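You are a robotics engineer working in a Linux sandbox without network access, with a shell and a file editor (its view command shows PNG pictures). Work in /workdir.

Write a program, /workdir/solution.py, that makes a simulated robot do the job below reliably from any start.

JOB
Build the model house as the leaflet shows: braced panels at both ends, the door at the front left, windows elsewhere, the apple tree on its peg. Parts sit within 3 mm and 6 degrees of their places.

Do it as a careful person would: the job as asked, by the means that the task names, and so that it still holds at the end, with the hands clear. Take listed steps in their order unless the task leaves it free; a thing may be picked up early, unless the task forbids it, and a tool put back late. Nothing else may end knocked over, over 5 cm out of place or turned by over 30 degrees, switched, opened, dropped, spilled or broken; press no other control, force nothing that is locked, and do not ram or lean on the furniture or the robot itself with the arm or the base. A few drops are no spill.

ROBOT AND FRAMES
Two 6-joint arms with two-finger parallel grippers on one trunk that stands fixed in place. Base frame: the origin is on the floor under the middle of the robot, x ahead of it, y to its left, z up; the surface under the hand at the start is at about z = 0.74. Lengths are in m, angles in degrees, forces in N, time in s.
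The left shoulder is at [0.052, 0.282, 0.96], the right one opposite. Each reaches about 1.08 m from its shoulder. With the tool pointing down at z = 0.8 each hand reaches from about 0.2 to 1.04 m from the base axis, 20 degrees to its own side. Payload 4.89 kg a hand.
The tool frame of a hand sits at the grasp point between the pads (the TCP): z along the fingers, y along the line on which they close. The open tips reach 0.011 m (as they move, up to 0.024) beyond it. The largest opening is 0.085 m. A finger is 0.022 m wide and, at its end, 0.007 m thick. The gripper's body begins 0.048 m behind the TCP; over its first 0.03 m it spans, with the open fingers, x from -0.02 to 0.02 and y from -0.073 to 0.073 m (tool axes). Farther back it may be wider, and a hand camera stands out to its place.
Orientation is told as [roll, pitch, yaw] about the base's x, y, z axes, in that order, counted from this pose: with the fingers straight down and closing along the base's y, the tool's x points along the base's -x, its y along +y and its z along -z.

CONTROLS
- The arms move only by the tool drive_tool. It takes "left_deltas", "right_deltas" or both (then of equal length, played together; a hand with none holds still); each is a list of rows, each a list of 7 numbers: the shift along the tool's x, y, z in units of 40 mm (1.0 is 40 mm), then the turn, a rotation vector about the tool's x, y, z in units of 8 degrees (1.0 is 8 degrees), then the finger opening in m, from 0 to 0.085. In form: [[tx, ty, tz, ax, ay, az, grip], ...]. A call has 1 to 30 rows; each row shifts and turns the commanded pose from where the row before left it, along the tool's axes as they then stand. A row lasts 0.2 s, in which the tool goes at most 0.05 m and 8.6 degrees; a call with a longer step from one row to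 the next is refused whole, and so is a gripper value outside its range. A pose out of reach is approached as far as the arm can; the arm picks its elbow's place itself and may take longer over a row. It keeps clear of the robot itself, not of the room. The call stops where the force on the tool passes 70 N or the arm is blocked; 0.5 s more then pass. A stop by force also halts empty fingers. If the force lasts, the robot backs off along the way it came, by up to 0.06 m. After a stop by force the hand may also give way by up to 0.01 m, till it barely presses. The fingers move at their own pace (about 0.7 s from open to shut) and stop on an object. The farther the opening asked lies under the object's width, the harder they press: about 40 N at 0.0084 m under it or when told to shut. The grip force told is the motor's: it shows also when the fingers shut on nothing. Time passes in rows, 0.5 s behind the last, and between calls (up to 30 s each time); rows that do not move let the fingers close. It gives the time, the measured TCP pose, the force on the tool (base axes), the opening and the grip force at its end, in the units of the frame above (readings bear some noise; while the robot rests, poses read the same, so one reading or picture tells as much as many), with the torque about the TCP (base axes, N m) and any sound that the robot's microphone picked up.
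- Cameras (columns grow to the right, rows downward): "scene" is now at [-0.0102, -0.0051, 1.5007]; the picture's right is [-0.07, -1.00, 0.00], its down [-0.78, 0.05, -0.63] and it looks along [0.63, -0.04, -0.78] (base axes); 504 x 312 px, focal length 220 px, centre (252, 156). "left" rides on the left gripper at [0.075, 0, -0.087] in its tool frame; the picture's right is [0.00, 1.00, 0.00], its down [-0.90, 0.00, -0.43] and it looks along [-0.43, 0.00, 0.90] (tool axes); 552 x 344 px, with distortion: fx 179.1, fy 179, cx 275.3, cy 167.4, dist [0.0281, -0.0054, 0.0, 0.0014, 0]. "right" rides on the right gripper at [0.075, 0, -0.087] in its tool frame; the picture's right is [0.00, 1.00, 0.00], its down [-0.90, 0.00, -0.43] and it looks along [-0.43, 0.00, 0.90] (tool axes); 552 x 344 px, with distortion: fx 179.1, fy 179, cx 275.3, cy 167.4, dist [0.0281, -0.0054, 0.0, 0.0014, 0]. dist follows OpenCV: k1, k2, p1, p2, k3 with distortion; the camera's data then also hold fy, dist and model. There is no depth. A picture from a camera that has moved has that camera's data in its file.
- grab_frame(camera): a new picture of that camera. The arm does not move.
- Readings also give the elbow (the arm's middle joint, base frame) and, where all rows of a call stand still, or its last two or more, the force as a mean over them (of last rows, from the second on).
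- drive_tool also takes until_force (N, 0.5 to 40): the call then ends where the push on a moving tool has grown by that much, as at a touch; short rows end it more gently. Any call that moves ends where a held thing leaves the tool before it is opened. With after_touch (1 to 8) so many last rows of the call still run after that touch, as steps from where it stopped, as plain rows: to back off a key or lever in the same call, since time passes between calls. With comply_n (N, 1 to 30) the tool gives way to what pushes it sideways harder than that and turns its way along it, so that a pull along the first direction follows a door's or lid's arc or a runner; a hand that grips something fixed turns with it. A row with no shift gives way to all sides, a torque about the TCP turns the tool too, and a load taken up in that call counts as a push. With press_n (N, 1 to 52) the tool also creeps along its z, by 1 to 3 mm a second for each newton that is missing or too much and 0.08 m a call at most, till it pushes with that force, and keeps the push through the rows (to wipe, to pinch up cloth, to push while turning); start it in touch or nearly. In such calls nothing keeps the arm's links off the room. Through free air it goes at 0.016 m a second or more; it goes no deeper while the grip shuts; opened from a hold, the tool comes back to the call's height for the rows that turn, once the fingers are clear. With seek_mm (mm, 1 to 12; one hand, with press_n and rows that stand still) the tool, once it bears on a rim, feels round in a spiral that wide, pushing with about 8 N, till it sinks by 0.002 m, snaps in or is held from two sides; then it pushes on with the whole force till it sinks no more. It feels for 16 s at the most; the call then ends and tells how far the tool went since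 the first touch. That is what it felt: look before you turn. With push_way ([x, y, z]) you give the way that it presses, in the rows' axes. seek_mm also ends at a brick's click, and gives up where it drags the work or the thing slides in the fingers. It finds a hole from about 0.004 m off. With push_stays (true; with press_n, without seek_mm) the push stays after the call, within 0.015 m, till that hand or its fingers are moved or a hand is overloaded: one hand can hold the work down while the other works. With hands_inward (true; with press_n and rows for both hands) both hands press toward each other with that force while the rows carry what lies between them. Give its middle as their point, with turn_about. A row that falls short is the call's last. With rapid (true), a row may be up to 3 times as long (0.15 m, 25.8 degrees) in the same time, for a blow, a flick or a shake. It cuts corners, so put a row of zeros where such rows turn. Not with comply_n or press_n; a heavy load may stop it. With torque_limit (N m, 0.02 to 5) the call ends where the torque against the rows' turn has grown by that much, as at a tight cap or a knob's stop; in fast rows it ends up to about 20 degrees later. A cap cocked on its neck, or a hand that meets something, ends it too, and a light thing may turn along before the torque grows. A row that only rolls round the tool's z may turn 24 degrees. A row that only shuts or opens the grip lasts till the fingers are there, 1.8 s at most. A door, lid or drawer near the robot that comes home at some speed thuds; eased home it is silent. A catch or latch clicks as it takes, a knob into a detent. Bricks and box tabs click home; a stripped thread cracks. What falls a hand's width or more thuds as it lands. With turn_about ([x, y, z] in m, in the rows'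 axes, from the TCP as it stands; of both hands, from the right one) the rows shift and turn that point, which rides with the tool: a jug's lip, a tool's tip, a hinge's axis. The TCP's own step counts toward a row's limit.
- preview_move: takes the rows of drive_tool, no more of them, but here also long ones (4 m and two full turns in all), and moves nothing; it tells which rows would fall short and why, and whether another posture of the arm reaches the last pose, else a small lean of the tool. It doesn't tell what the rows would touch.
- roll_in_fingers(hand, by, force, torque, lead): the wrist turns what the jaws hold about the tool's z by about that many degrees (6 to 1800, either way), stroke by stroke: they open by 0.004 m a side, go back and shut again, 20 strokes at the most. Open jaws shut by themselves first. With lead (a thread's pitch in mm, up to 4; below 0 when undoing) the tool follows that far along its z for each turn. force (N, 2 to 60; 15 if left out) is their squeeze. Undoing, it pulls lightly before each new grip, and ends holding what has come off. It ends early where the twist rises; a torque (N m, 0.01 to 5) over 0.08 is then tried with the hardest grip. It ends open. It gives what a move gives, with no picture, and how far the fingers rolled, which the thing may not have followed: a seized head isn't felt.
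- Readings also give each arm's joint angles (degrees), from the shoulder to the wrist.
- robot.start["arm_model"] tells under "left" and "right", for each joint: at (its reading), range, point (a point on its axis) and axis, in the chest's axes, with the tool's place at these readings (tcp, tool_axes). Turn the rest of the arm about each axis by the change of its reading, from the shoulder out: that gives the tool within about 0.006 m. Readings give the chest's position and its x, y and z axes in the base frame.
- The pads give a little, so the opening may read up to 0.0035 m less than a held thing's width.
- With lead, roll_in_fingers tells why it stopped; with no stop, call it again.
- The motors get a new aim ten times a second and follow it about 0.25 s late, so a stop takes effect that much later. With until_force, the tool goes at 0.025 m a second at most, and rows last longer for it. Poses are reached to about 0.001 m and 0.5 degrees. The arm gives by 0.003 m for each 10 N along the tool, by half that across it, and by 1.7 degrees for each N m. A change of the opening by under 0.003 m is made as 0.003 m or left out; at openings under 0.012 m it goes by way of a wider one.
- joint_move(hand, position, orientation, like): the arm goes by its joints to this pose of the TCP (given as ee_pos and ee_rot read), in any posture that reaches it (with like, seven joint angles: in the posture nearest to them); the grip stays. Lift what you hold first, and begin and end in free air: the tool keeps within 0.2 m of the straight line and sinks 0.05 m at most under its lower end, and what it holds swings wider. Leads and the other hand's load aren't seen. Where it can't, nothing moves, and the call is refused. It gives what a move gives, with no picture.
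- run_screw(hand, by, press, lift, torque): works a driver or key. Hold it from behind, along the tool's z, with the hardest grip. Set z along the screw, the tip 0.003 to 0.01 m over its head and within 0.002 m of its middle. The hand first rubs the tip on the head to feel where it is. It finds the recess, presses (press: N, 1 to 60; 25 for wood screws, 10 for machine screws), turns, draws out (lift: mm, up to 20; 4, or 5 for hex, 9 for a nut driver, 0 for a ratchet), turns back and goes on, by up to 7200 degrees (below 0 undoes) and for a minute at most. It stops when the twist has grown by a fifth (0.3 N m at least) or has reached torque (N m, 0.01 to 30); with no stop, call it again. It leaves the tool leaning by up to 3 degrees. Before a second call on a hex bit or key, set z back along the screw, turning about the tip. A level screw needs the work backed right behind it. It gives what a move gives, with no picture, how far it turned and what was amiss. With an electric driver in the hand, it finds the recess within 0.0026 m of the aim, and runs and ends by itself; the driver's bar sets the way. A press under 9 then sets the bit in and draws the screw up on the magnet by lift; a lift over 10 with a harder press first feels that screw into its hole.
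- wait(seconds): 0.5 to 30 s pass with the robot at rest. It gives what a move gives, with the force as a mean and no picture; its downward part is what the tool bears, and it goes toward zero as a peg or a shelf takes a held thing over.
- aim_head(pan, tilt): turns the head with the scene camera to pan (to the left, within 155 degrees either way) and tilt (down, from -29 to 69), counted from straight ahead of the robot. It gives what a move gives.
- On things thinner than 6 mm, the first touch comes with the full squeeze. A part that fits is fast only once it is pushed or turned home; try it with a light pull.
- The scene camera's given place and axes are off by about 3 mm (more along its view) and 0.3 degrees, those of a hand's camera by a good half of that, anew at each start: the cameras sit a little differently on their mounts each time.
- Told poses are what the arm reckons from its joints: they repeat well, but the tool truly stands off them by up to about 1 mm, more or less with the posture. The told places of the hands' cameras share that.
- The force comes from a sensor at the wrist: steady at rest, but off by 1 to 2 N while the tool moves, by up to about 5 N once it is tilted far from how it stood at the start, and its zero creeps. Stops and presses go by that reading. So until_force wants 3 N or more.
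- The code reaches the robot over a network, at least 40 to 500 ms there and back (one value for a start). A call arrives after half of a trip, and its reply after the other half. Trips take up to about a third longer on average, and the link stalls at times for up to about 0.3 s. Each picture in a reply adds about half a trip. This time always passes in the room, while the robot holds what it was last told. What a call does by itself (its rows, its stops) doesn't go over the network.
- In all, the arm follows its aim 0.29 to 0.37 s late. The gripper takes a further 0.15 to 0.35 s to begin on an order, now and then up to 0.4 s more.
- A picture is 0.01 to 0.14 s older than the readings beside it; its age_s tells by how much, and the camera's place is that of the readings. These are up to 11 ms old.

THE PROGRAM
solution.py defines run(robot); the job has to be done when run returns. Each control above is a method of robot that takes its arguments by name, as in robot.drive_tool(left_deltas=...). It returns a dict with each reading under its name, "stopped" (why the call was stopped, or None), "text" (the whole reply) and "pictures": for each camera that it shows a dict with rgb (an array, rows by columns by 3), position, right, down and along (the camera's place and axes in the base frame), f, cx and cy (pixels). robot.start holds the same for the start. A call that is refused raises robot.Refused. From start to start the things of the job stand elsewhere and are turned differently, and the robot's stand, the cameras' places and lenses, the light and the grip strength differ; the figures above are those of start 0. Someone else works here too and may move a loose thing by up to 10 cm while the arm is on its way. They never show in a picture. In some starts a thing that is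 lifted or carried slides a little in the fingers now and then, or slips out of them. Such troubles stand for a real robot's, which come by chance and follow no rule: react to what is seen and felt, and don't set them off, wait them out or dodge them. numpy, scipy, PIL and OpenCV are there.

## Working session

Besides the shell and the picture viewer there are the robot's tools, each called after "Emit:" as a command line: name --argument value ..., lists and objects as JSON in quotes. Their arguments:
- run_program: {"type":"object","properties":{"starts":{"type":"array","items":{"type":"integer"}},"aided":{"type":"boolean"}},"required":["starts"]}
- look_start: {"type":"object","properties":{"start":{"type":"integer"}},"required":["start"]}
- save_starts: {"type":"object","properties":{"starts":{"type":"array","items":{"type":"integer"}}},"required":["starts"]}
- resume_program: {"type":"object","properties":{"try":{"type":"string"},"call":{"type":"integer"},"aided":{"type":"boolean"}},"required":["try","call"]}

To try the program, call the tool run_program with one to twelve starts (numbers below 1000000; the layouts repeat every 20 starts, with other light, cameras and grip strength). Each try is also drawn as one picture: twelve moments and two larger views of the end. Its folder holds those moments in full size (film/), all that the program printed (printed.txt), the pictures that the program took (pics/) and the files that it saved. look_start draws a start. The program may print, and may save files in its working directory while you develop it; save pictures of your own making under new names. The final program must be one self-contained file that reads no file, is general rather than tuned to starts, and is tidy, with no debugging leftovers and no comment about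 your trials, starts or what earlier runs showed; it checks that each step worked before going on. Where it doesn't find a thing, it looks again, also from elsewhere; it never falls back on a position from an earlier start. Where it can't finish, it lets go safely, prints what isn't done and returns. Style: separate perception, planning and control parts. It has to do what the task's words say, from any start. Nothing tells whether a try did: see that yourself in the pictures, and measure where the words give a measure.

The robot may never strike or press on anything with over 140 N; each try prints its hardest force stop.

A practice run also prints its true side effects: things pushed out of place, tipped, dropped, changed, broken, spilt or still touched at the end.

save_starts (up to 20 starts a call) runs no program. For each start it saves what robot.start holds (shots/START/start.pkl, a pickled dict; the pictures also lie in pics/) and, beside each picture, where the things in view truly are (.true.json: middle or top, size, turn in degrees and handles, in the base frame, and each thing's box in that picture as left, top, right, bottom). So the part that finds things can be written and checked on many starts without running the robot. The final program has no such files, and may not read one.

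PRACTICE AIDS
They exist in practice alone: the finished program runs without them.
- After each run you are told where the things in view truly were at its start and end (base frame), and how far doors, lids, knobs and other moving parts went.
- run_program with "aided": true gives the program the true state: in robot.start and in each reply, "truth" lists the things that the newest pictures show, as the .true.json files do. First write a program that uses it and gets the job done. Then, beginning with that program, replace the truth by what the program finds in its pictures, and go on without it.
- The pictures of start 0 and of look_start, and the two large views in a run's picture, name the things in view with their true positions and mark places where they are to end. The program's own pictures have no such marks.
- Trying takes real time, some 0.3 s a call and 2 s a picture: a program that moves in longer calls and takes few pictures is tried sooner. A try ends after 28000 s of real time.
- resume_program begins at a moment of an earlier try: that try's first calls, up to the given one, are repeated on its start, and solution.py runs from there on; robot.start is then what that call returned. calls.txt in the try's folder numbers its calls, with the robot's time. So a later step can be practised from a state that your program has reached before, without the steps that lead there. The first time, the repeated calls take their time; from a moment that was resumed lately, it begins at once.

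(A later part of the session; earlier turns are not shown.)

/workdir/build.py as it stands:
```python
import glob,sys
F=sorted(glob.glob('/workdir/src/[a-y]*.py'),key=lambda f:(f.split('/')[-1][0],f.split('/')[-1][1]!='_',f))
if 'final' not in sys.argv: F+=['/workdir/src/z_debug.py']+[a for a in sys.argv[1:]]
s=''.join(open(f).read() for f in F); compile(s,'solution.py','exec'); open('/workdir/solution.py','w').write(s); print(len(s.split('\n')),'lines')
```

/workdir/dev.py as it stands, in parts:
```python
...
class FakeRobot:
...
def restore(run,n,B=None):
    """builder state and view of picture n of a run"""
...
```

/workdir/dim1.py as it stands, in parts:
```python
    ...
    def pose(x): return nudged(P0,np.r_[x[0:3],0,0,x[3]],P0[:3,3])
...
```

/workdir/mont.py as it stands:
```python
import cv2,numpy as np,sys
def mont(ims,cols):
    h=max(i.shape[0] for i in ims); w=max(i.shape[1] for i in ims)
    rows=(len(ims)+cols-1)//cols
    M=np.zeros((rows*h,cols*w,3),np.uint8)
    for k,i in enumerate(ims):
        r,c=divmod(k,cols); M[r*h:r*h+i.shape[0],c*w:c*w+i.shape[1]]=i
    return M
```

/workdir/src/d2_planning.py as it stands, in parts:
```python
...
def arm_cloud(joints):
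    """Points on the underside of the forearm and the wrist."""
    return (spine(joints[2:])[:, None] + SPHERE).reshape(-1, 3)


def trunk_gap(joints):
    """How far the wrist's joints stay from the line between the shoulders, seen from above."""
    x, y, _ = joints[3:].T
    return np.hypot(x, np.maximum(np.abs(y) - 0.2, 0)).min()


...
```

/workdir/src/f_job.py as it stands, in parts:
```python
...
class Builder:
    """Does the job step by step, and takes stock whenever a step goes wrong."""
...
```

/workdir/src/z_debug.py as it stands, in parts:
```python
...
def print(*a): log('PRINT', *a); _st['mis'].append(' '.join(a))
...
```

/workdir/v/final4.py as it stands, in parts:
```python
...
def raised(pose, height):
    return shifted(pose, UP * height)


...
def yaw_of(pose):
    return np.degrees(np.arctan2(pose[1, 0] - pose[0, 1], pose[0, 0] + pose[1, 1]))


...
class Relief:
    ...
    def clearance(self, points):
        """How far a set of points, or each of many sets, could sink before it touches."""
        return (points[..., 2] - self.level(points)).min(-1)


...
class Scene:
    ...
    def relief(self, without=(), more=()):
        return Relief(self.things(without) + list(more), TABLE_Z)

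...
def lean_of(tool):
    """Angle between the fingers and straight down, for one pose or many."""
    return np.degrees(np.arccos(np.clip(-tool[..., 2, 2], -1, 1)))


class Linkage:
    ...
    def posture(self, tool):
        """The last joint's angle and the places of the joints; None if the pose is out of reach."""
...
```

```bash
cd /workdir; awk '$1>270 && $1<560' runs/033_start4017/log.txt | cut -c1-250; echo; awk '$1>1180' runs/033_start4015/log.txt | cut -c1-220; cat dev.py
```

```text
 270.2   follow base True p37 d[-0.1 -0.2 0.0|0.0 0.0 0.0] [1.07 1.28] e0.99 
 279.4   follow post True p39 d[-1.8 -1.1 0.0|0.0 0.0 0.2] [0.92 1.08] e0.91 
 289.3    CALL 120 [] stopped in row 12 (right hand): the held thing left the tool; the commanded pose is now the measured one  
 291.6 PRINT Looking again: the post slipped out of the fingers.
 311.8 locate post True p43 (598.3 -110.7 781.0 y-1.8 t90.2) [3.95 4.02] e0.83  5s
 311.8   follow base True p43 d[-0.0 0.1 0.0|0.0 0.0 -0.0] [3.54 4.55] e0.93 
 311.8   follow rack True p43 d[0.8 0.0 0.0|0.0 0.0 0.0] [1.97 2.1 ] e0.89 
 343.6 locate post True p47 (598.6 -110.6 780.8 y178.0 t89.9) [3.88 3.94] e0.81  5s
 343.6   follow base True p47 d[0.1 0.1 0.0|0.0 0.0 0.0] [3.41 4.38] e0.96 
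 343.6   follow rack True p47 d[-0.0 0.4 0.0|0.0 0.0 0.0] [1.58 1.68] e0.89 
 343.6 DO shift (400.0 50.0 740.0 y150.0 t0.0) post right g[ 0. 18. 48.] w22 lean 30>60  p47 real 405
 361.0   follow post True p49 d[-0.0 -0.1 0.2|-0.2 0.1 -0.8] [1.93 1.94] e0.79 
 371.9   held p50 [ 0.15 -0.03 -0.1 ] [-0.12 -0.01  0.13] w0.0220 [0.76 0.86] e0.73 
 374.1    CALL 154 ['until_force'] stopped in row 4 (right hand): the arm was blocked (forearm on something outside); the commanded pose is now t  
 376.7   follow post False p51 d[0.0 0.0 0.0|0.0 0.0 0.0] [-0.76  0.86] e0.06 
 376.7 PRINT Looking again: the post is not where it should be.
 379.3    CALL 158 []   ["right hand out of reach, approached as far as the arm can: row 6 (row 6: the arm would meet the robot's body; short by 0.027 m and 4.0 degrees)"]
 385.0 PRINT Looking again: the right hand did not get where it was sent.
 406.8   follow base True p55 d[-0.4 0.3 0.0|0.0 0.0 0.1] [1.92 2.56] e0.94 
 406.8   follow rack True p55 d[-0.1 0.9 0.0|0.0 0.0 -0.4] [0.6  0.66] e0.85 
 406.8   follow post False p55 d[0.0 0.0 0.0|0.0 0.0 0.0] [-2.42  2.76] e0.07 
 406.8 locate post True p55 (390.3 12.7 750.4 y140.2 t89.4) [3.44 4.08] e0.79  5s
 437.3 locate post True p59 (390.4 12.6 751.0 y51.0 t89.8) [3.52 4.12] e0.77  6s
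 437.3   follow base True p59 d[0.2 0.5 0.0|0.0 0.0 0.0] [1.82 2.59] e0.88 
 437.3   follow rack True p59 d[0.6 -0.7 0.0|0.0 0.0 0.5] [0.33 0.39] e0.69 
 467.0   follow base True p63 d[-0.2 -0.3 0.0|0.0 0.0 -0.1] [2.38 3.29] e0.94 
 467.0   follow rack True p63 d[-0.8 0.9 0.0|0.0 0.0 -0.7] [0.4 0.5] e0.78 
 467.0   follow post True p63 d[0.0 -0.1 0.1|-0.0 0.0 0.0] [3.35 4.2 ] e0.80 
 467.0 DO install 2 post right g[ 0.  0. 60.] w22 lean 0>0  p63 real 522
 476.5   follow base True p64 d[0.1 -0.5 0.0|0.0 0.0 -0.0] [1.07 1.27] e0.99 
 485.5   follow post True p66 d[0.4 -2.2 0.0|-0.0 -0.0 -2.2] [0.92 1.08] e0.85 
 498.3   held p67 [-0.83 -0.11 -0.26] [-0.04 -0.09 -0.03] w0.0220 [0.62 0.64] e0.82 
 498.3   follow base True p67 d[0.2 -0.0 0.0|0.0 0.0 -0.0] [0.97 1.19] e0.99 
 502.5   lower d[-0.7 -0.2 11.0|0.2 -0.1 -0.1] F [0.4, 0.0, 1.2] [-0.04, 0.12, 0.03]
 503.6   held p68 [-0.05  0.27  0.04] [ 0.12  0.3  -0.  ] w0.0220 [0.63 0.65] e0.87 
 503.6   follow base True p68 d[-0.0 0.1 0.0|0.0 0.0 0.0] [0.94 1.17] e0.98 
 507.6   lower d[-0.1 -0.3 10.6|-0.1 0.1 -0.2] F [0.1, 0.4, 1.3] [-0.05, 0.11, 0.02]
 508.7   held p69 [ 0. -0.  0.] [ 0. -0. -0.] w0.0220 [0.62 0.65] e0.82 
 508.7   follow base True p69 d[-0.1 -0.4 0.0|0.0 0.0 0.1] [0.94 1.18] e0.98 
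 513.4   lower d[-0.6 0.4 0.0|0.4 0.1 0.3] F [1.0, 0.2, 1.4] [-0.03, 0.08, 0.02]
 516.2   follow base True p70 d[0.2 0.2 0.0|0.0 0.0 -0.1] [1.06 1.24] e0.99 
 516.2   follow post True p70 d[0.1 0.3 0.0|0.0 0.0 0.6] [0.47 0.53] e0.92 
 516.2 DO install 3 post right g[ 0.  0. 72.] w22 lean 0>0  p70 real 583
 521.6   follow base True p71 d[-0.0 0.4 0.0|0.0 0.0 0.0] [0.88 1.11] e0.98 
 532.5   follow post True p73 d[2.1 -1.6 0.0|-0.0 -0.0 -5.6] [0.93 1.07] e0.90 
 544.1   held p74 [-0.28  0.08 -0.31] [0.07 0.01 0.02] w0.0220 [0.61 0.62] e0.83 
 544.1   follow base True p74 d[-0.3 -0.1 0.0|0.0 0.0 -0.0] [0.73 0.89] e0.98 
 548.3   lower d[0.9 -0.6 10.8|-0.3 -0.3 -0.2] F [0.6, 0.7, 0.7] [-0.08, 0.04, 0.03]
 549.3   held p75 [-0.58  0.19  0.28] [ 0.15  0.03 -0.01] w0.0220 [0.61 0.62] e0.78 
 549.3   follow base True p75 d[0.1 0.4 0.0|0.0 0.0 -0.0] [0.71 0.86] e0.97 
 553.3   lower d[-0.1 0.3 10.8|-0.2 0.2 0.3] F [0.4, 0.8, 0.9] [-0.02, 0.05, 0.04]
 554.4   held p76 [ 0.07 -0.24  0.06] [-0.02  0.29 -0.01] w0.0220 [0.62 0.63] e0.85 
 554.4   follow base True p76 d[0.3 -0.2 0.0|0.0 0.0 0.0] [0.71 0.87] e0.98 
 558.9   lower d[-0.0 -0.2 -0.2|-0.2 -0.1 0.3] F [0.6, 0.8, 0.9] [-0.1, 0.08, 0.02]

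1184.0   follow apple tree True p167 d[5.8 -2.6 0.0|0.0 0.0 0.0] [0.95 1.76] e0.84 
1204.7   follow base True p171 d[0.1 0.3 0.0|0.0 0.0 0.0] [1.41 1.68] e0.90 
1204.7   follow roof True p171 d[0.1 -0.3 0.0|0.0 0.0 0.1] [2.55 2.91] e0.86 
1204.7   follow ridge strip True p171 d[-0.1 0.3 0.0|0.0 0.0 -0.0] [2.99 3.78] e0.84 
1204.7   follow chimney True p171 d[0.2 0.1 0.0|0.0 0.0 -0.0] [2.58 3.29] e0.73 
1204.7   follow chimney True p171 d[0.1 0.1 0.0|0.0 0.0 -0.2] [3.11 3.79] e0.72 
1204.7 ROOF ro:[-0.5 -0.4] ri:[ 0.  -1.2] ch:[-0.2 -0.9] ch:[-0.2  0.5]
1204.7 DO install 19 apple tree right g[ 0.  0. 64.] w41 lean 0>0  p171 real 1456
1220.2   follow base True p172 d[0.1 -0.2 0.0|0.0 0.0 -0.1] [0.46 0.5 ] e0.92 
1231.0   follow apple tree True p174 d[0.1 0.0 -0.0|0.0 0.0 0.0] [0.98 1.76] e0.82 
1250.3   held p175 [ 0.76 -1.75 -0.43] [2.1  1.66 0.  ] w0.0416 [0.63 0.86] e0.29 
1250.3   follow base True p175 d[-0.3 0.1 0.0|0.0 0.0 0.0] [0.32 0.35] e0.93 
1254.0   lower d[-0.2 -0.7 11.1|-0.2 -0.1 0.0] F [0.9, 0.2, 0.0] [-0.01, 0.11, 0.04]
1254.8   held p176 [ 0.01 -0.    0.  ] [0.   0.01 0.  ] w0.0416 [0.6  0.86] e0.27 
1254.8   follow base True p176 d[0.0 -0.3 0.0|0.0 0.0 0.1] [0.33 0.36] e0.91 
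1258.0   lower d[1.0 -0.5 10.9|0.1 -0.5 -0.1] F [1.0, 0.3, 0.9] [0.0, 0.11, 0.05]
1258.8   held p177 [0. 0. 0.] [-0.  0.  0.] w0.0416 [0.61 0.86] e0.23 
1258.8   follow base True p177 d[-0.1 0.1 0.0|0.0 0.0 -0.0] [0.32 0.37] e0.90 
1262.1   lower d[-0.6 -0.2 10.6|-0.2 0.1 0.2] F [0.9, -0.2, 0.2] [0.08, 0.13, 0.04]
1263.0   held p178 [ 0. -0.  0.] [0. 0. 0.] w0.0412 [0.62 0.86] e0.28 
1263.0   follow base True p178 d[-0.0 -0.2 0.0|0.0 0.0 0.0] [0.32 0.36] e0.89 
1266.1   lower d[-0.8 -0.6 10.5|-0.1 0.1 -0.4] F [1.3, 0.3, 0.7] [-0.02, 0.14, 0.04]
1266.9   held p179 [ 0. -0.  0.] [0. 0. 0.] w0.0412 [0.61 0.86] e0.23 
1266.9   follow base True p179 d[0.1 0.2 0.0|0.0 0.0 0.0] [0.32 0.36] e0.91 
1270.3   lower d[-0.2 -0.4 10.4|-0.1 0.1 0.1] F [0.6, -0.1, 0.6] [0.03, 0.07, 0.03]
1271.1   held p180 [ 0. -0.  0.] [0. 0. 0.] w0.0412 [0.61 0.86] e0.25 
1271.1   follow base True p180 d[0.2 0.0 0.0|0.0 0.0 -0.0] [0.32 0.36] e0.89 
1274.4   lower d[-0.1 0.3 10.3|-0.1 0.1 -0.3] F [1.0, 0.6, 0.7] [-0.06, 0.12, 0.04]
1275.2   held p181 [ 0. -0. -0.] [0. 0. 0.] w0.0412 [0.64 0.86] e0.23 
1275.2   follow base True p181 d[-0.3 0.2 0.0|0.0 0.0 -0.0] [0.32 0.36] e0.93 
1278.9   lower d[-0.3 -0.8 10.3|-0.1 0.1 0.2] F [0.9, 0.5, 0.6] [-0.01, 0.11, 0.04]
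1279.8   held p182 [ 0. -0.  0.] [0. 0. 0.] w0.0412 [0.62 0.86] e0.25 
1279.8   follow base True p182 d[-0.1 -0.4 0.0|0.0 0.0 0.1] [0.31 0.36] e0.90 
1283.2   lower d[-0.2 -0.9 10.3|-0.1 0.1 0.1] F [0.8, 0.3, 0.3] [0.02, 0.07, 0.04]
1284.0   held p183 [-0. -0. -0.] [0. 0. 0.] w0.0412 [0.62 0.86] e0.24 
1284.0   follow base True p183 d[0.5 0.1 0.0|0.0 0.0 -0.0] [0.32 0.36] e0.90 
1287.6   lower d[-0.4 -0.1 10.2|-0.1 0.1 0.2] F [0.9, 0.3, 0.6] [0.03, 0.11, 0.04]
1288.5   held p184 [ 0.  0. -0.] [-0.  0.  0.] w0.0412 [0.63 0.86] e0.22 
1288.5   follow base True p184 d[-0.1 -0.1 0.0|0.0 0.0 0.0] [0.31 0.37] e0.88 
1291.8   lower d[-0.4 -0.4 9.7|-0.1 0.1 0.1] F [1.1, 0.0, 0.3] [0.04, 0.13, 0.05]
1292.7   held p185 [-0. -0. -0.] [ 0. -0.  0.] w0.0412 [0.64 0.86] e0.24 
1292.7   follow base True p185 d[0.1 0.3 0.0|0.0 0.0 -0.1] [0.3  0.36] e0.89 
1296.3   lower d[0.0 -0.6 9.9|-0.1 0.1 -0.3] F [0.8, 0.4, 0.8] [0.0, 0.08, 0.03]
1297.2   held p186 [-0. -0. -0.] [ 0. -0. -0.] w0.0408 [0.63 0.86] e0.21 
1297.2   follow base True p186 d[-0.4 -0.4 0.0|0.0 0.0 0.1] [0.3  0.36] e0.89 
1300.7   lower d[-0.1 -0.6 9.7|-0.1 0.1 0.1] F [0.9, 0.5, 0.7] [0.0, 0.09, 0.03]
1301.6   SLID p187 [ 1.1  -0.13 -4.15] [-0.01  0.31  0.  ] w0.0408 [0.59 0.86] e0.35 
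1301.6   follow base True p187 d[-0.0 0.1 0.0|0.0 0.0 0.1] [0.3  0.36] e0.91 
1305.1   lower d[-0.5 -0.2 13.7|-0.3 0.2 0.1] F [1.1, 0.5, 0.9] [0.01, 0.14, 0.03]
1305.9   held p188 [-0.  0.  0.] [-0. -0.  0.] w0.0408 [0.6  0.86] e0.29 
1305.9   follow base True p188 d[-0.3 0.2 0.0|0.0 0.0 -0.1] [0.31 0.36] e0.88 
1309.3   lower d[-0.4 -0.2 13.7|0.1 0.5 0.1] F [0.5, 0.6, 0.0] [0.02, 0.06, 0.04]
1310.2   held p189 [0. 0. 0.] [-0. -0.  0.] w0.0408 [0.61 0.86] e0.27 
1310.2   follow base True p189 d[0.3 0.1 0.0|0.0 0.0 0.0] [0.31 0.36] e0.92 
1313.6   lower d[0.1 -0.7 13.3|0.0 -0.2 0.2] F [0.8, 0.3, 0.7] [0.03, 0.06, 0.04]
1314.4   held p190 [0. 0. 0.] [-0.  0. -0.] w0.0408 [0.6  0.86] e0.29 
1314.4   follow base True p190 d[0.1 -0.4 0.0|0.0 0.0 -0.0] [0.3  0.36] e0.92 
1317.8   lower d[-0.9 -0.4 13.6|0.0 -0.2 -0.3] F [0.9, 0.5, 0.3] [-0.02, 0.09, 0.04]
1318.6   held p191 [ 0. -0.  0.] [0. 0. 0.] w0.0408 [0.56 0.86] e0.28 
1318.6   follow base True p191 d[0.2 0.3 0.0|0.0 0.0 0.1] [0.3  0.36] e0.93 
1322.1   lower d[0.3 -0.6 13.0|-0.1 -0.2 0.1] F [0.7, 0.4, 0.9] [0.02, 0.04, 0.03]
1323.0   held p192 [-0.  0.  0.] [-0. -0.  0.] w0.0404 [0.55 0.86] e0.27 
1323.0   follow base True p192 d[0.0 -0.1 0.0|0.0 0.0 -0.1] [0.29 0.37] e0.91 
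1326.3   lower d[-0.6 0.9 13.4|0.4 0.1 -0.3] F [1.1, 0.3, 0.4] [0.0, 0.12, 0.05]
1327.2 PRINT Looking again: the apple tree does not go into its place.
1330.2   held p193 [ 1.11  1.48 -0.42] [-2.43  1.47  0.  ] w0.0404 [0.44 0.86] e0.39 
1364.4   follow base True p197 d[0.0 2.0 0.0|0.0 0.0 0.1] [1.45 1.62] e0.91 
1364.4   follow rack True p197 d[3.3 1.7 0.0|0.0 0.0 0.1] [0.36 0.4 ] e0.98 
1364.4   follow apple tree True p197 d[-4.6 13.0 0.0|0.0 0.0 0.0] [2.24 3.68] e0.90 
1401.4   follow base True p201 d[0.2 -1.9 0.0|0.0 0.0 0.1] [1.42 1.69] e0.89 
1401.4   follow roof True p201 d[-0.1 0.3 0.0|0.0 0.0 -0.1] [2.56 2.92] e0.85 
1401.4   follow ridge strip True p201 d[0.2 -0.2 0.0|0.0 0.0 0.0] [2.98 3.76] e0.85 
1401.4   follow chimney True p201 d[-0.2 -0.3 0.0|0.0 0.0 0.1] [2.55 3.3 ] e0.72 
1401.4   follow chimney True p201 d[0.1 0.1 0.0|0.0 0.0 -0.5] [3.08 3.78] e0.71 
1401.4 ROOF ro:[-0.6 -0.1] ri:[-0.1 -1. ] ch:[-0.5 -0.7] ch:[-0.3  0.4]
1401.4 DO install 19 apple tree left g[ 0.  0. 64.] w41 lean 0>0  p201 real 1756
1419.0   follow base True p202 d[0.2 0.7 0.0|0.0 0.0 0.1] [0.46 0.49] e0.95 
1428.9   follow apple tree True p204 d[-0.1 -0.1 0.0|0.0 0.0 0.0] [1.07 1.76] e0.86 
1442.5   held p205 [-0.59  1.26  0.02] [-1.38 -0.66  0.  ] w0.0412 [0.58 0.85] e0.64 
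1442.5   follow base True p205 d[-0.2 -0.3 0.0|0.0 0.0 -0.1] [0.32 0.35] e0.92 
1446.7   lower d[-0.2 0.1 0.8|0.1 -0.1 -0.1] F [0.9, 0.2, 0.6] [-0.04, 0.1, 0.03]
1449.1   follow base True p206 d[-0.0 0.4 0.0|0.0 0.0 0.0] [0.34 0.39] e0.93 
1449.1   follow apple tree True p206 d[0.2 0.4 0.0|0.0 0.0 0.0] [0.51 0.88] e0.84 
1480.3   follow base True p210 d[0.2 -0.7 0.0|0.0 0.0 0.0] [1.25 1.55] e0.90 
1480.3   follow roof True p210 d[-0.1 -0.2 0.0|0.0 0.0 -0.0] [2.54 2.91] e0.85 
1480.3   follow ridge strip True p210 d[0.1 0.0 0.0|0.0 0.0 -0.2] [3.01 3.77] e0.83 
1480.3   follow chimney True p210 d[0.0 0.0 0.0|0.0 0.0 -0.2] [2.55 3.28] e0.71 
1480.3   follow chimney True p210 d[0.1 0.1 0.0|0.0 0.0 0.7] [3.09 3.79] e0.72 
1480.3   follow apple tree True p210 d[0.3 -0.1 0.0|0.0 0.0 0.0] [1.24 1.86] e0.72 
1480.3 ROOF ro:[-0.7 -0.3] ri:[-0.2 -1.1] ch:[-0.5 -0.7] ch:[-0.4  0.3] ap:[ 0.5 -0.3]
1480.3 FINAL po:0.2/1 po:0.3/1 po:0.1/0 po:0.3/0 po:0.2/2 po:0.6/0 br:0.8/0 br:1.0/0 wi:0.2/1 wi:1.0/0 wi:0.9/1 do:0.9/0 lo:0.8/0 ga:0.5/0 ga:0.4/1 ro:0.7/0 ri:1.1/0 ch:0.9/0 ch:0.5/1 ap:0.6/0
1480.3 PRINT The house is built.
import glob,json,pickle,time,sys
FILES=sorted(glob.glob('/workdir/src/[a-y]*.py'),key=lambda f:(f.split('/')[-1][0],f.split('/')[-1][1]!='_',f))
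for _f in FILES: exec(compile(open(_f).read(),_f,'exec'))
from mont import mont
View.project=lambda self,points: self.pixels(carry(inverse(self.pose),points))
np.set_printoptions(precision=2,suppress=True,linewidth=170)
def loadpic(base):
    p=json.load(open(base+'.json')); p['rgb']=cv2.imread(base+'.png')[:,:,::-1]; return p
_a=unit(np.array([-0.43,0,0.903])); CAMT=frame(np.array([[0,1,0],np.cross(_a,[0,1,0]),_a]).T,(0.075,0,-0.087))
def overlay(view,items,scale=3,crop=None,dots=True):
    im=cv2.resize(np.clip(view.rgb,0,255).astype(np.uint8)[:,:,::-1],None,fx=scale,fy=scale,interpolation=cv2.INTER_CUBIC)
    for shape,pose in items:
        placed=inverse(view.pose)@pose
        pts,n,found,w=trace_edges(view,shape,placed,1.5)
        px=view.pixels(carry(placed,pts))
        for p,f,ww,nn in zip(px,found,w,n):
            c=(0,255,0) if ww>0 and abs((p-f)@nn)<0.7 else (0,0,255)
            if dots: cv2.circle(im,tuple(np.rint(((p+.5)*scale-.5)*16).astype(int)),12,c,-1,cv2.LINE_AA,4)
    if crop:
        c=np.mean([view.project(carry(p,s.middle)) for s,p in items],0)
        x,y=np.clip(c-crop/2,0,view.size-crop).astype(int); im=im[y*scale:(y+crop)*scale,x*scale:(x+crop)*scale]
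    return im
def V(path,mount=np.eye(4),w=None):
    p=loadpic('/workdir/runs/'+path); v=View(p,mount,[]); v.w=p.get('w',0.085) if w is None else w; v.p=p
    v.own=[Thing(hand_at(v.w),v.told@inverse(CAMT))]; return v
PAL=np.array([(220,170,130),(20,50,100),(170,235,250),(90,170,230),(40,160,170),(40,170,40),(170,170,190),(80,70,60),(40,70,200),(200,80,0),(200,50,160),(0,0,0),(255,255,255),(128,0,128)],np.uint8)
def truth(s,cam='scene'): return json.load(open(f'/workdir/shots/{s%20}/pics/000_{cam}.true.json'))['things']

class FakeRobot:
    def __init__(s,n=0): s.start=pickle.load(open(f'/workdir/shots/{n%20}/start.pkl','rb'))
def restore(run,n,B=None):
    """builder state and view of picture n of a run"""
    d=glob.glob(f'/workdir/runs/{run}*')[0]; p=pickle.load(open(f'{d}/p{n:03d}.pkl','rb')); p['rgb']=cv2.imread(f'{d}/p{n:03d}.png')[:,:,::-1]; st=p['state']
    arms=st['arms']; i=0 if p['side']=='right' else 1
    v=View(p,arms[i][2],[Thing(hand_at(a[1]),a[0]) for a in (arms[i],arms[1-i])]); v.state=st; v.arm=i
    if B is not None:
        s=B.scene
        for t,q in zip([s.leaflet,s.base,s.rack]+s.parts,st['poses']): t.pose=q
        if st['table']: s.table=Thing(Shape([box(*(2000*st['table'][1][:2]),(-30,0),TABLE)]),st['table'][0])
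        s.seated={SEATS[k]:s.parts[j] for k,j in st['seated'].items()}; s.racked={k:s.parts[j] for k,j in st['racked'].items()}
        for a,(pose,w,m,h,l) in zip(B.hands.arms,arms): a.pose,a.width,a.mount,a.hold,a.load=pose,w,m,h,(None if l is None else s.parts[l])
    return v
```

View /workdir/runs/033_start4017/film.png

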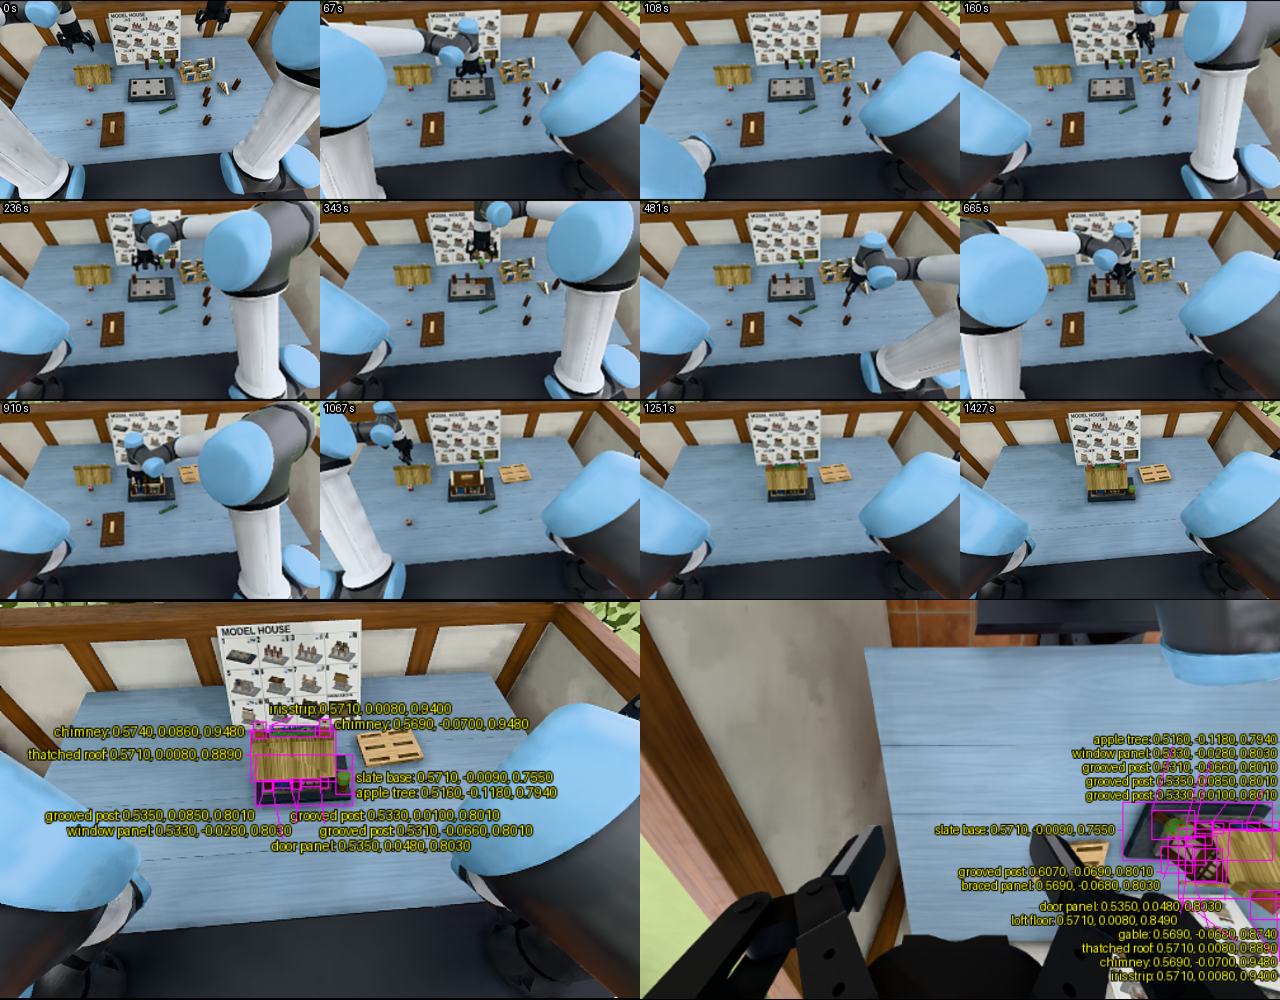

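```bash
cd /workdir; cat > v/t1.py <<'E'
from dev import *
B=Builder(FakeRobot(17)); v=restore('033_start4017',50,B); arm=B.hands.arms[0]
np.set_printoptions(precision=3)
print(arm.pose, lean_of(arm.pose)); print('table',B.scene.table.pose[:3,3],yaw_of(B.scene.table.pose),B.scene.table.shape.high)
for dz in (0,-0.02,-0.06):
    r,j=arm.linkage.posture(raised(arm.pose,dz)); print(dz,r);print(j); print('clear',B.scene.relief([arm.load]).clearance(arm_cloud(j)),'trunk',trunk_gap(j))
v2=restore('033_start4017',51,B); print(arm.pose); r,j=arm.linkage.posture(arm.pose); print(r,j)
print(arm.linkage.__dict__)
m=FakeRobot(17).start['arm_model']['right']; print(m)
E
PYTHONPATH=. python v/t1.py; sed -n 148,162p runs/033_start4017/calls.txt; cat > solution.py <<'E'
def run(robot):
    print(robot.start["text"])
    robot.aim_head(pan=-20, tilt=69)
    robot.grab_frame(camera="scene")
    robot.grab_frame(camera="left")
    robot.grab_frame(camera="right")
E
```

```text
148 362.6 s drive_tool
149 364.8 s drive_tool
150 366.3 s drive_tool
151 370.8 s drive_tool
152 371.9 s drive_tool
153 372.1 s grab_frame
154 374.1 s drive_tool
155 375.6 s drive_tool
156 376.7 s drive_tool
157 376.9 s grab_frame
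158 379.3 s drive_tool
159 385.0 s drive_tool
160 393.2 s drive_tool
161 393.4 s grab_frame
162 397.7 s drive_toolTraceback (most recent call last):
  File "/workdir/v/t1.py", line 1, in <module>
    from dev import *
  File "/workdir/dev.py", line 3, in <module>
    for _f in FILES: exec(compile(open(_f).read(),_f,'exec'))
                     ~~~~^^^^^^^^^^^^^^^^^^^^^^^^^^^^^^^^^^^^
  File "/workdir/src/a_geometry.py", line 13, in <module>
    import cv2
ModuleNotFoundError: No module named 'cv2'
```

Emit:
resume_program --try "033_start4017" --call 154

```text
start 4017: the program ran to its end; ended at 377 s after 4 calls; force stops 0; side effects: mh post2 is still touched; mh post5 is still touched; picture: runs/034_start4017/film.png
truly, at the start (base frame, m): slate base middle [0.571, -0.009, 0.755], turned -92.0 degrees; grooved post middle [0.442, -0.298, 0.783], turned 54.0 degrees; grooved post middle [0.541, -0.494, 0.783], turned 163.0 degrees; grooved post middle [0.331, -0.27, 0.783], turned 97.0 degrees; grooved post middle [0.747, 0.008, 0.783], turned -86.0 degrees; grooved post middle [0.745, -0.156, 0.783], turned 40.0 degrees; grooved post middle [0.502, -0.311, 0.783], turned -156.0 degrees; braced panel middle [0.677, -0.329, 0.779], turned -85.0 degrees; braced panel middle [0.718, -0.235, 0.779], turned -85.0 degrees; window panel middle [0.727, -0.325, 0.779], turned -85.0 degrees; window panel middle [0.627, -0.334, 0.779], turned -85.0 degrees; window panel middle [0.669, -0.24, 0.779], turned -85.0 degrees; door panel middle [0.619, -0.245, 0.779], turned -85.0 degrees; loft floor middle [0.342, 0.195, 0.752], turned 2.0 degrees; gable middle [0.544, -0.425, 0.771], turned -69.0 degrees; gable middle [0.754, -0.413, 0.771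], turned -85.0 degrees
truly, at the end (base frame, m): slate base middle [0.571, -0.009, 0.755], turned -92.0 degrees; grooved post middle [0.442, -0.298, 0.783], turned 54.0 degrees; grooved post middle [0.612, 0.083, 0.801], turned -92.0 degrees; grooved post middle [0.609, 0.007, 0.801], turned 88.0 degrees; grooved post middle [0.401, 0.05, 0.838], turned -119.0 degrees; braced panel middle [0.718, -0.235, 0.779], turned -85.0 degrees; window panel middle [0.727, -0.325, 0.779], turned -85.0 degrees; window panel middle [0.669, -0.24, 0.779], turned -85.0 degrees; door panel middle [0.619, -0.245, 0.779], turned -85.0 degrees; loft floor middle [0.342, 0.195, 0.752], turned 2.0 degrees; thatched roof middle [0.712, 0.331, 0.787], turned -90.0 degrees; chimney middle [0.379, 0.315, 0.761], turned 7.0 degrees; chimney middle [0.6, 0.34, 0.761], turned 4.0 degrees; iris strip middle [0.431, -0.094, 0.752], turned -67.0 degrees; apple tree middle [0.748, -0.084, 0.776], turned -103.0 degrees; panel holder middle [0.673, -0.285, 0.748], turned -85.0 degrees
clock: 374.1
left_ee_pos: [0.3306, 0.5798, 1.0995]
left_ee_rot: [-0.1, 0.4, -0.2]
left_force: [0.6, 0.3, -0.5]
left_moment: [-0.04, 0.09, 0.0]
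left_width: 0.0344
left_grasp_force: 0.1
left_joint angles: [-55.6, -29.0, 0.0, 117.5, 88.2, 90.2, -55.8]
left_elbow: [-0.0499, 0.2461, 1.332]
right_ee_pos: [0.3924, 0.0342, 0.8445]
right_ee_rot: [-0.2, -60.4, 60.3]
right_force: [-0.1, -2.7, -0.6]
right_moment: [0.19, -0.03, 0.12]
right_width: 0.022
right_grasp_force: 21.0
right_joint angles: [27.9, 42.6, 0.0, 139.6, 238.4, 62.4, -17.4]
right_elbow: [0.3111, -0.279, 1.2728]
right joints allow a turn about the tool's z of: [190.0, -150.0]
the right forearm leant on something, up to 62 N
chest position: [0.0001, 0.0002, 0.96]
chest axes: [[1.0, 0.0, 0.0], [0.0, 1.0, 0.0], [0.0, 0.0, 1.0]]
head pan, tilt: [-5.1, 55.5]
hardest press of base, trunk or arm so far: 57 N
stops so far: 1
stopped in row 4 (right hand): the arm was blocked (forearm on something outside); the commanded pose is now the measured one
```

```bash
cd /workdir; python build.py final; PYTHONPATH=$PYTHONPATH:. python v/t1.py; python - <<'E'
import cv2,glob,numpy as np
P=sorted(glob.glob('runs/034_start4017/pics/*.png')); print(P)
ims=[cv2.resize(cv2.imread(p),(828,516),interpolation=cv2.INTER_CUBIC) for p in P[-4:]]
while len(ims)<4: ims.append(np.zeros_like(ims[0]))
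cv2.imwrite('v/m.png',np.vstack([np.hstack(ims[:2]),np.hstack(ims[2:])]))
E
```

```text
2304 lines
[[-0.255 -0.867  0.429  0.391]
 [-0.428  0.499  0.753  0.034]
 [-0.867  0.009 -0.498  0.849]
 [ 0.     0.     0.     1.   ]] 60.10501779044199
table [ 0.635 -0.005  0.74 ] 90.0 [0.75 0.4  0.  ]
0 17.067566028625652
[[-0.004 -0.298  0.96 ]
 [ 0.244 -0.166  1.278]
 [ 0.306 -0.282  1.278]
 [ 0.297 -0.287  0.886]
 [ 0.238 -0.175  0.886]
 [ 0.288 -0.148  0.969]
 [ 0.331 -0.073  0.919]]
clear 0.08349704335089125 trunk 0.23777751837934968
-0.02 17.067566028625652
[[-0.004 -0.298  0.96 ]
 [ 0.264 -0.156  1.257]
 [ 0.325 -0.272  1.257]
 [ 0.297 -0.287  0.866]
 [ 0.238 -0.175  0.866]
 [ 0.288 -0.148  0.949]
 [ 0.331 -0.073  0.899]]
clear 0.06349704335089124 trunk 0.23777751837934968
-0.06 17.067566028625652
[[-0.004 -0.298  0.96 ]
 [ 0.298 -0.138  1.212]
 [ 0.359 -0.254  1.212]
 [ 0.297 -0.287  0.826]
 [ 0.238 -0.175  0.826]
 [ 0.288 -0.148  0.909]
 [ 0.331 -0.073  0.859]]
clear 0.0234970433508912 trunk 0.23777751837934968
[[-0.244 -0.866  0.436  0.375]
 [-0.428  0.499  0.753  0.003]
 [-0.87  -0.003 -0.492  0.864]
 [ 0.     0.     0.     1.   ]]
19.70624104324514 [[ 0.003 -0.294  0.96 ]
 [ 0.245 -0.185  1.292]
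 [ 0.299 -0.305  1.292]
 [ 0.269 -0.318  0.901]
 [ 0.217 -0.202  0.901]
 [ 0.269 -0.179  0.983]
 [ 0.313 -0.104  0.934]]
{'foot': array([ 0.06, -0.42,  0.96]), 'offsets': array([0.138, 0.007, 0.134]), 'upper': np.float64(0.4249621645511126), 'fore': np.float64(0.3919687839149682), 'hand': np.float64(0.24201351999999998), 'neck': np.float64(0.10001075127297349)}
{'at': [-4.47, -3.85, 0.0, 104.05, 100.09, 90.16, -4.41], 'range': [[-170.0, 170.0], [-95.0, 112.0], [0.0, 0.0], [2.0, 164.0], [-66.0, 273.0], [-170.0, 170.0], [-175.0, 175.0]], 'point': [[0.06, -0.42, 0.0], [0.0708, -0.2824, 0.0], [0.0708, -0.2824, 0.0], [0.0321, -0.4108, 0.424], [0.4167, -0.4409, 0.3546], [0.4266, -0.3143, 0.3546], [0.5261, -0.3223, 0.2544]], 'axis': [[0.0, 0.0, 1.0], [0.0779, 0.997, 0.0], [0.0, 0.0, 0.0], [0.0779, 0.997, 0.0], [-0.0779, -0.997, 0.0], [-0.997, 0.0779, 0.0019], [-0.0021, -0.0026, -1.0]], 'slides': [False, False, False, False, False, False, False], 'tcp': [0.5258, -0.3227, 0.1124], 'tool_axes': [[-1.0, 0.0011, 0.0021], [0.0011, 1.0, -0.0026], [-0.0021, -0.0026, -1.0]]}
['runs/034_start4017/pics/188_scene.png', 'runs/034_start4017/pics/189_left.png', 'runs/034_start4017/pics/190_right.png']
```

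View /workdir/v/m.png

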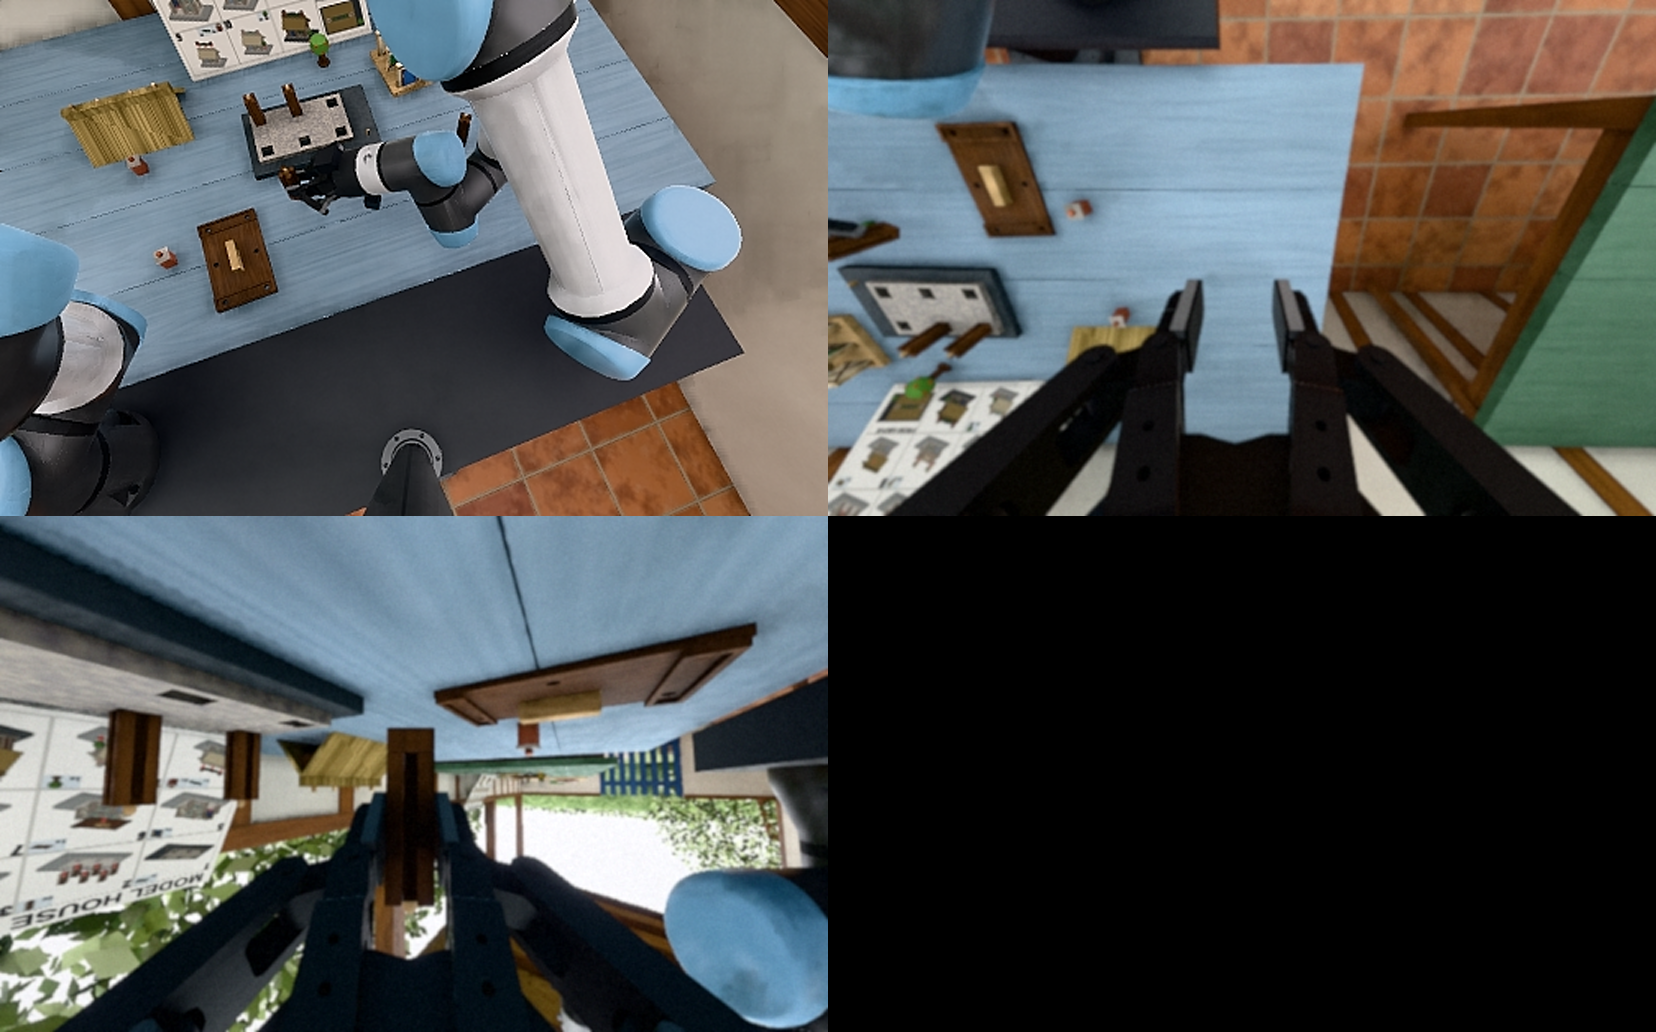

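```bash
cd /workdir; md5sum solution.py; tail -12 solution.py; grep -n "class Relief" -A52 src/a_geometry.py; grep -n "SPHERE\|arm_cloud\|spine(" src/*.py; grep -n "def find_held" -A32 src/c_perception.py src/c2_search.py; grep -n "def tree_shape" -A16 src/b_kit.py; grep -n "^TREE" -A2 src/b_kit.py
```

```text
df6cee5973bf7b370521ac68ea84b01a  solution.py

def run(robot):
    builder = Builder(robot)
    try:
        builder.build()
        print("The house is built.")
    except (Stuck, robot.Refused) as reason:
        print(f"Stopped: {reason}.")
        for name, count in collections.Counter(s.kind.name for s in SEATS if s not in builder.scene.seated).items():
            print(f"Not in place: {count} x {name}.")
    finally:
        builder.withdraw()
297:class Relief:
298-    """A map of the highest surface above each point of the table, to the millimetre."""
299-
300-    ORIGIN, SIZE = np.array([0.0, -1.0]), np.array([1400, 2000])
301-
302-    def __init__(self, things, level):
303-        self.heights = np.full(self.SIZE, level, np.float32)
304-        for thing in things:
305-            for solid in thing.shape.solids:
306-                self.add(solid, thing.pose)
307-
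308-    def add(self, solid, pose):
309-        cells = (carry(pose, solid.points)[:, :2] - self.ORIGIN) / MM
310-        low = np.clip(cells.min(0), 0, self.SIZE).astype(int)
311-        high = np.clip(cells.max(0) + 2, 0, self.SIZE).astype(int)
312-        x, y = (np.float32(o + MM * np.arange(a, b)) for o, a, b in zip(self.ORIGIN, low, high))
313-        top, bottom = np.inf, -np.inf
314-        for normal, offset in zip(solid.normals @ pose[:3, :3].T, solid.offsets):
315-            nx, ny, nz, room = np.float32([*normal, offset + normal @ pose[:3, 3]])
316-            level = (room - nx * x[:, None] - ny * y) / (nz if abs(nz) > 1e-4 else np.copysign(1e-4, nz))
317-            top, bottom = (top, np.maximum(bottom, level)) if np.signbit(nz) else (np.minimum(top, level), bottom)
318-        window = self.heights[low[0]:high[0], low[1]:high[1]]
319-        np.maximum(window, np.where(top >= bottom, top, 0), out=window)
320-
321-    def widened(self, margin):
322-        """The same map with everything on it broader by a margin."""
323-        size = 2 * round(margin / MM) + 1
324-        wider = copy.copy(self)
325-        wider.heights = cv2.dilate(self.heights, np.ones((size, size), np.uint8))
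326-        return wider
327-
328-    def level(self, points):
329-        cells = np.clip(np.rint((points[..., :2] - self.ORIGIN) / MM).astype(int), 0, self.SIZE - 1)
330-        return self.heights[cells[..., 0], cells[..., 1]]
331-
332-    def clearance(self, points):
333-        """How far a set of points, or each of many sets, could sink before it touches."""
334-        return (points[..., 2] - self.level(points)).min(-1)
src/d2_planning.py:9:SPHERE = 0.063 * unit(np.array([p for p in itertools.product((-1, 0, 1), (-1, 0, 1), (-1, 0)) if any(p)]))
src/d2_planning.py:23:def spine(joints):
src/d2_planning.py:28:def arm_cloud(joints):
src/d2_planning.py:30:    return (spine(joints[2:])[:, None] + SPHERE).reshape(-1, 3)
src/d2_planning.py:119:        self.parked = {arm.sign: spine(arm.linkage.posture(arm.home)[1]) for arm in arms}
src/d2_planning.py:133:        if any(p is None or abs(p[0]) > 168 or relief.clearance(arm_cloud(p[1])) < 0.005 or trunk_gap(p[1]) < 0.14
src/d2_planning.py:134:               or cdist(spine(p[1]), self.parked[-arm.sign]).min() < 0.21 for p in postures):
src/d2_planning.py:375:                clearances.append(relief.clearance(arm_cloud(posture[1])) - 0.02)
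src/c2_search.py:186:def find_held(shape, pose, view, axes, pads, steady):
src/c2_search.py-187-    """The pose of a part in the fingers, which may have slid and swung between the pads.
src/c2_search.py-188-
src/c2_search.py-189-    If it has not, steady is how far it may still lie from the given pose along and about the tool's axes.
src/c2_search.py-190-    """
src/c2_search.py-191-    down = unit(-UP + axes[:, 1] * axes[2, 1])
src/c2_search.py-192-    starts = [nudged(pose, np.concatenate([way * MM * down, angle * axes[:, 1]]), pads)
src/c2_search.py-193-              for way in range(-4, 22, 2) for angle in (-7, -3.5, 0, 3.5, 7)]
src/c2_search.py-194-    poses = [refine(shape, pose, [view], steady, axes, pads)]
src/c2_search.py-195-    poses += [refine(shape, start, [view], [0.5 * MM, 0.25 * MM, MM, 0.2, 1, 0.2], axes, pads) for start in starts]
src/c2_search.py-196-    evidence, sight = judge(shape, np.array(poses), [view], patches=1500)
src/c2_search.py-197-    merits = 0.5 * evidence / (sight[0] + 0.01)
src/c2_search.py-198-    merits += [edge_share(shape, p, [view]) - 0.015 * turn_between(p, pose) for p in poses]
src/c2_search.py-199-    merits[0] += 0.12
src/c2_search.py-200-    return poses[merits.argmax()]
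src/c2_search.py-201-
src/c2_search.py-202-
src/c2_search.py-203-def find_mount(shape, pose, views):
src/c2_search.py-204-    """How a hand's camera sits on its mount, from pictures of one standing thing; and that thing's pose."""
src/c2_search.py-205-    def both(values):
src/c2_search.py-206-        return (nudged(np.eye(4), values[:6], np.zeros(3)),
src/c2_search.py-207-                nudged(pose, np.array([values[6], values[7], 0, 0, 0, values[8]]), pose[:3, 3]))
src/c2_search.py-208-
src/c2_search.py-209-    def place(values):
src/c2_search.py-210-        mount, placed = both(values)
src/c2_search.py-211-        return [inverse(view.told @ mount) @ placed for view in views]
src/c2_search.py-212-
src/c2_search.py-213-    spread = [0.002, 0.002, 0.004] + [0.2] * 3 + [0.004, 0.004, 2]
src/c2_search.py-214-    return both(match_edges(shape, views, place, spread, (6, 5, 4, 3, 2, 1.5)))
93:def tree_shape():
94-    stem = [lathe([(14.2, 0), (14.2, 3)], TIMBER, sides=18), lathe([(7.9, 3), (7.9, 35)], TIMBER)]
95-    return Shape(stem + [ball((0, 0, 51.7), 21.1, GREEN, rings=11, sides=20)])
96-
97-
98-class Kind:
99-    """A sort of thing. It looks the same in so many turns about its upright axis (folds).
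100-
101-    Each jaw is a way to pinch it: the closing direction, the width, and points to aim at.
102-    """
103-
104-    def __init__(self, name, shape, folds, jaws=()):
105-        self.name, self.shape, self.folds = name, shape, folds
106-        self.jaws = [(unit(np.array(way, float)), width * MM, np.array(aims, float) * MM)
107-                     for way, width, aims in jaws]
108-
109-
13:TREE_PEG = (128, -52)
14-
15-
--
135:TREE = Kind("apple tree", tree_shape(), 12, [(turn(Z, a) @ X, 41.4, [(0, 0, 51.7)]) for a in range(0, 180, 30)])
136-PANELS = (BRACED, WINDOW, DOOR)
137-
```

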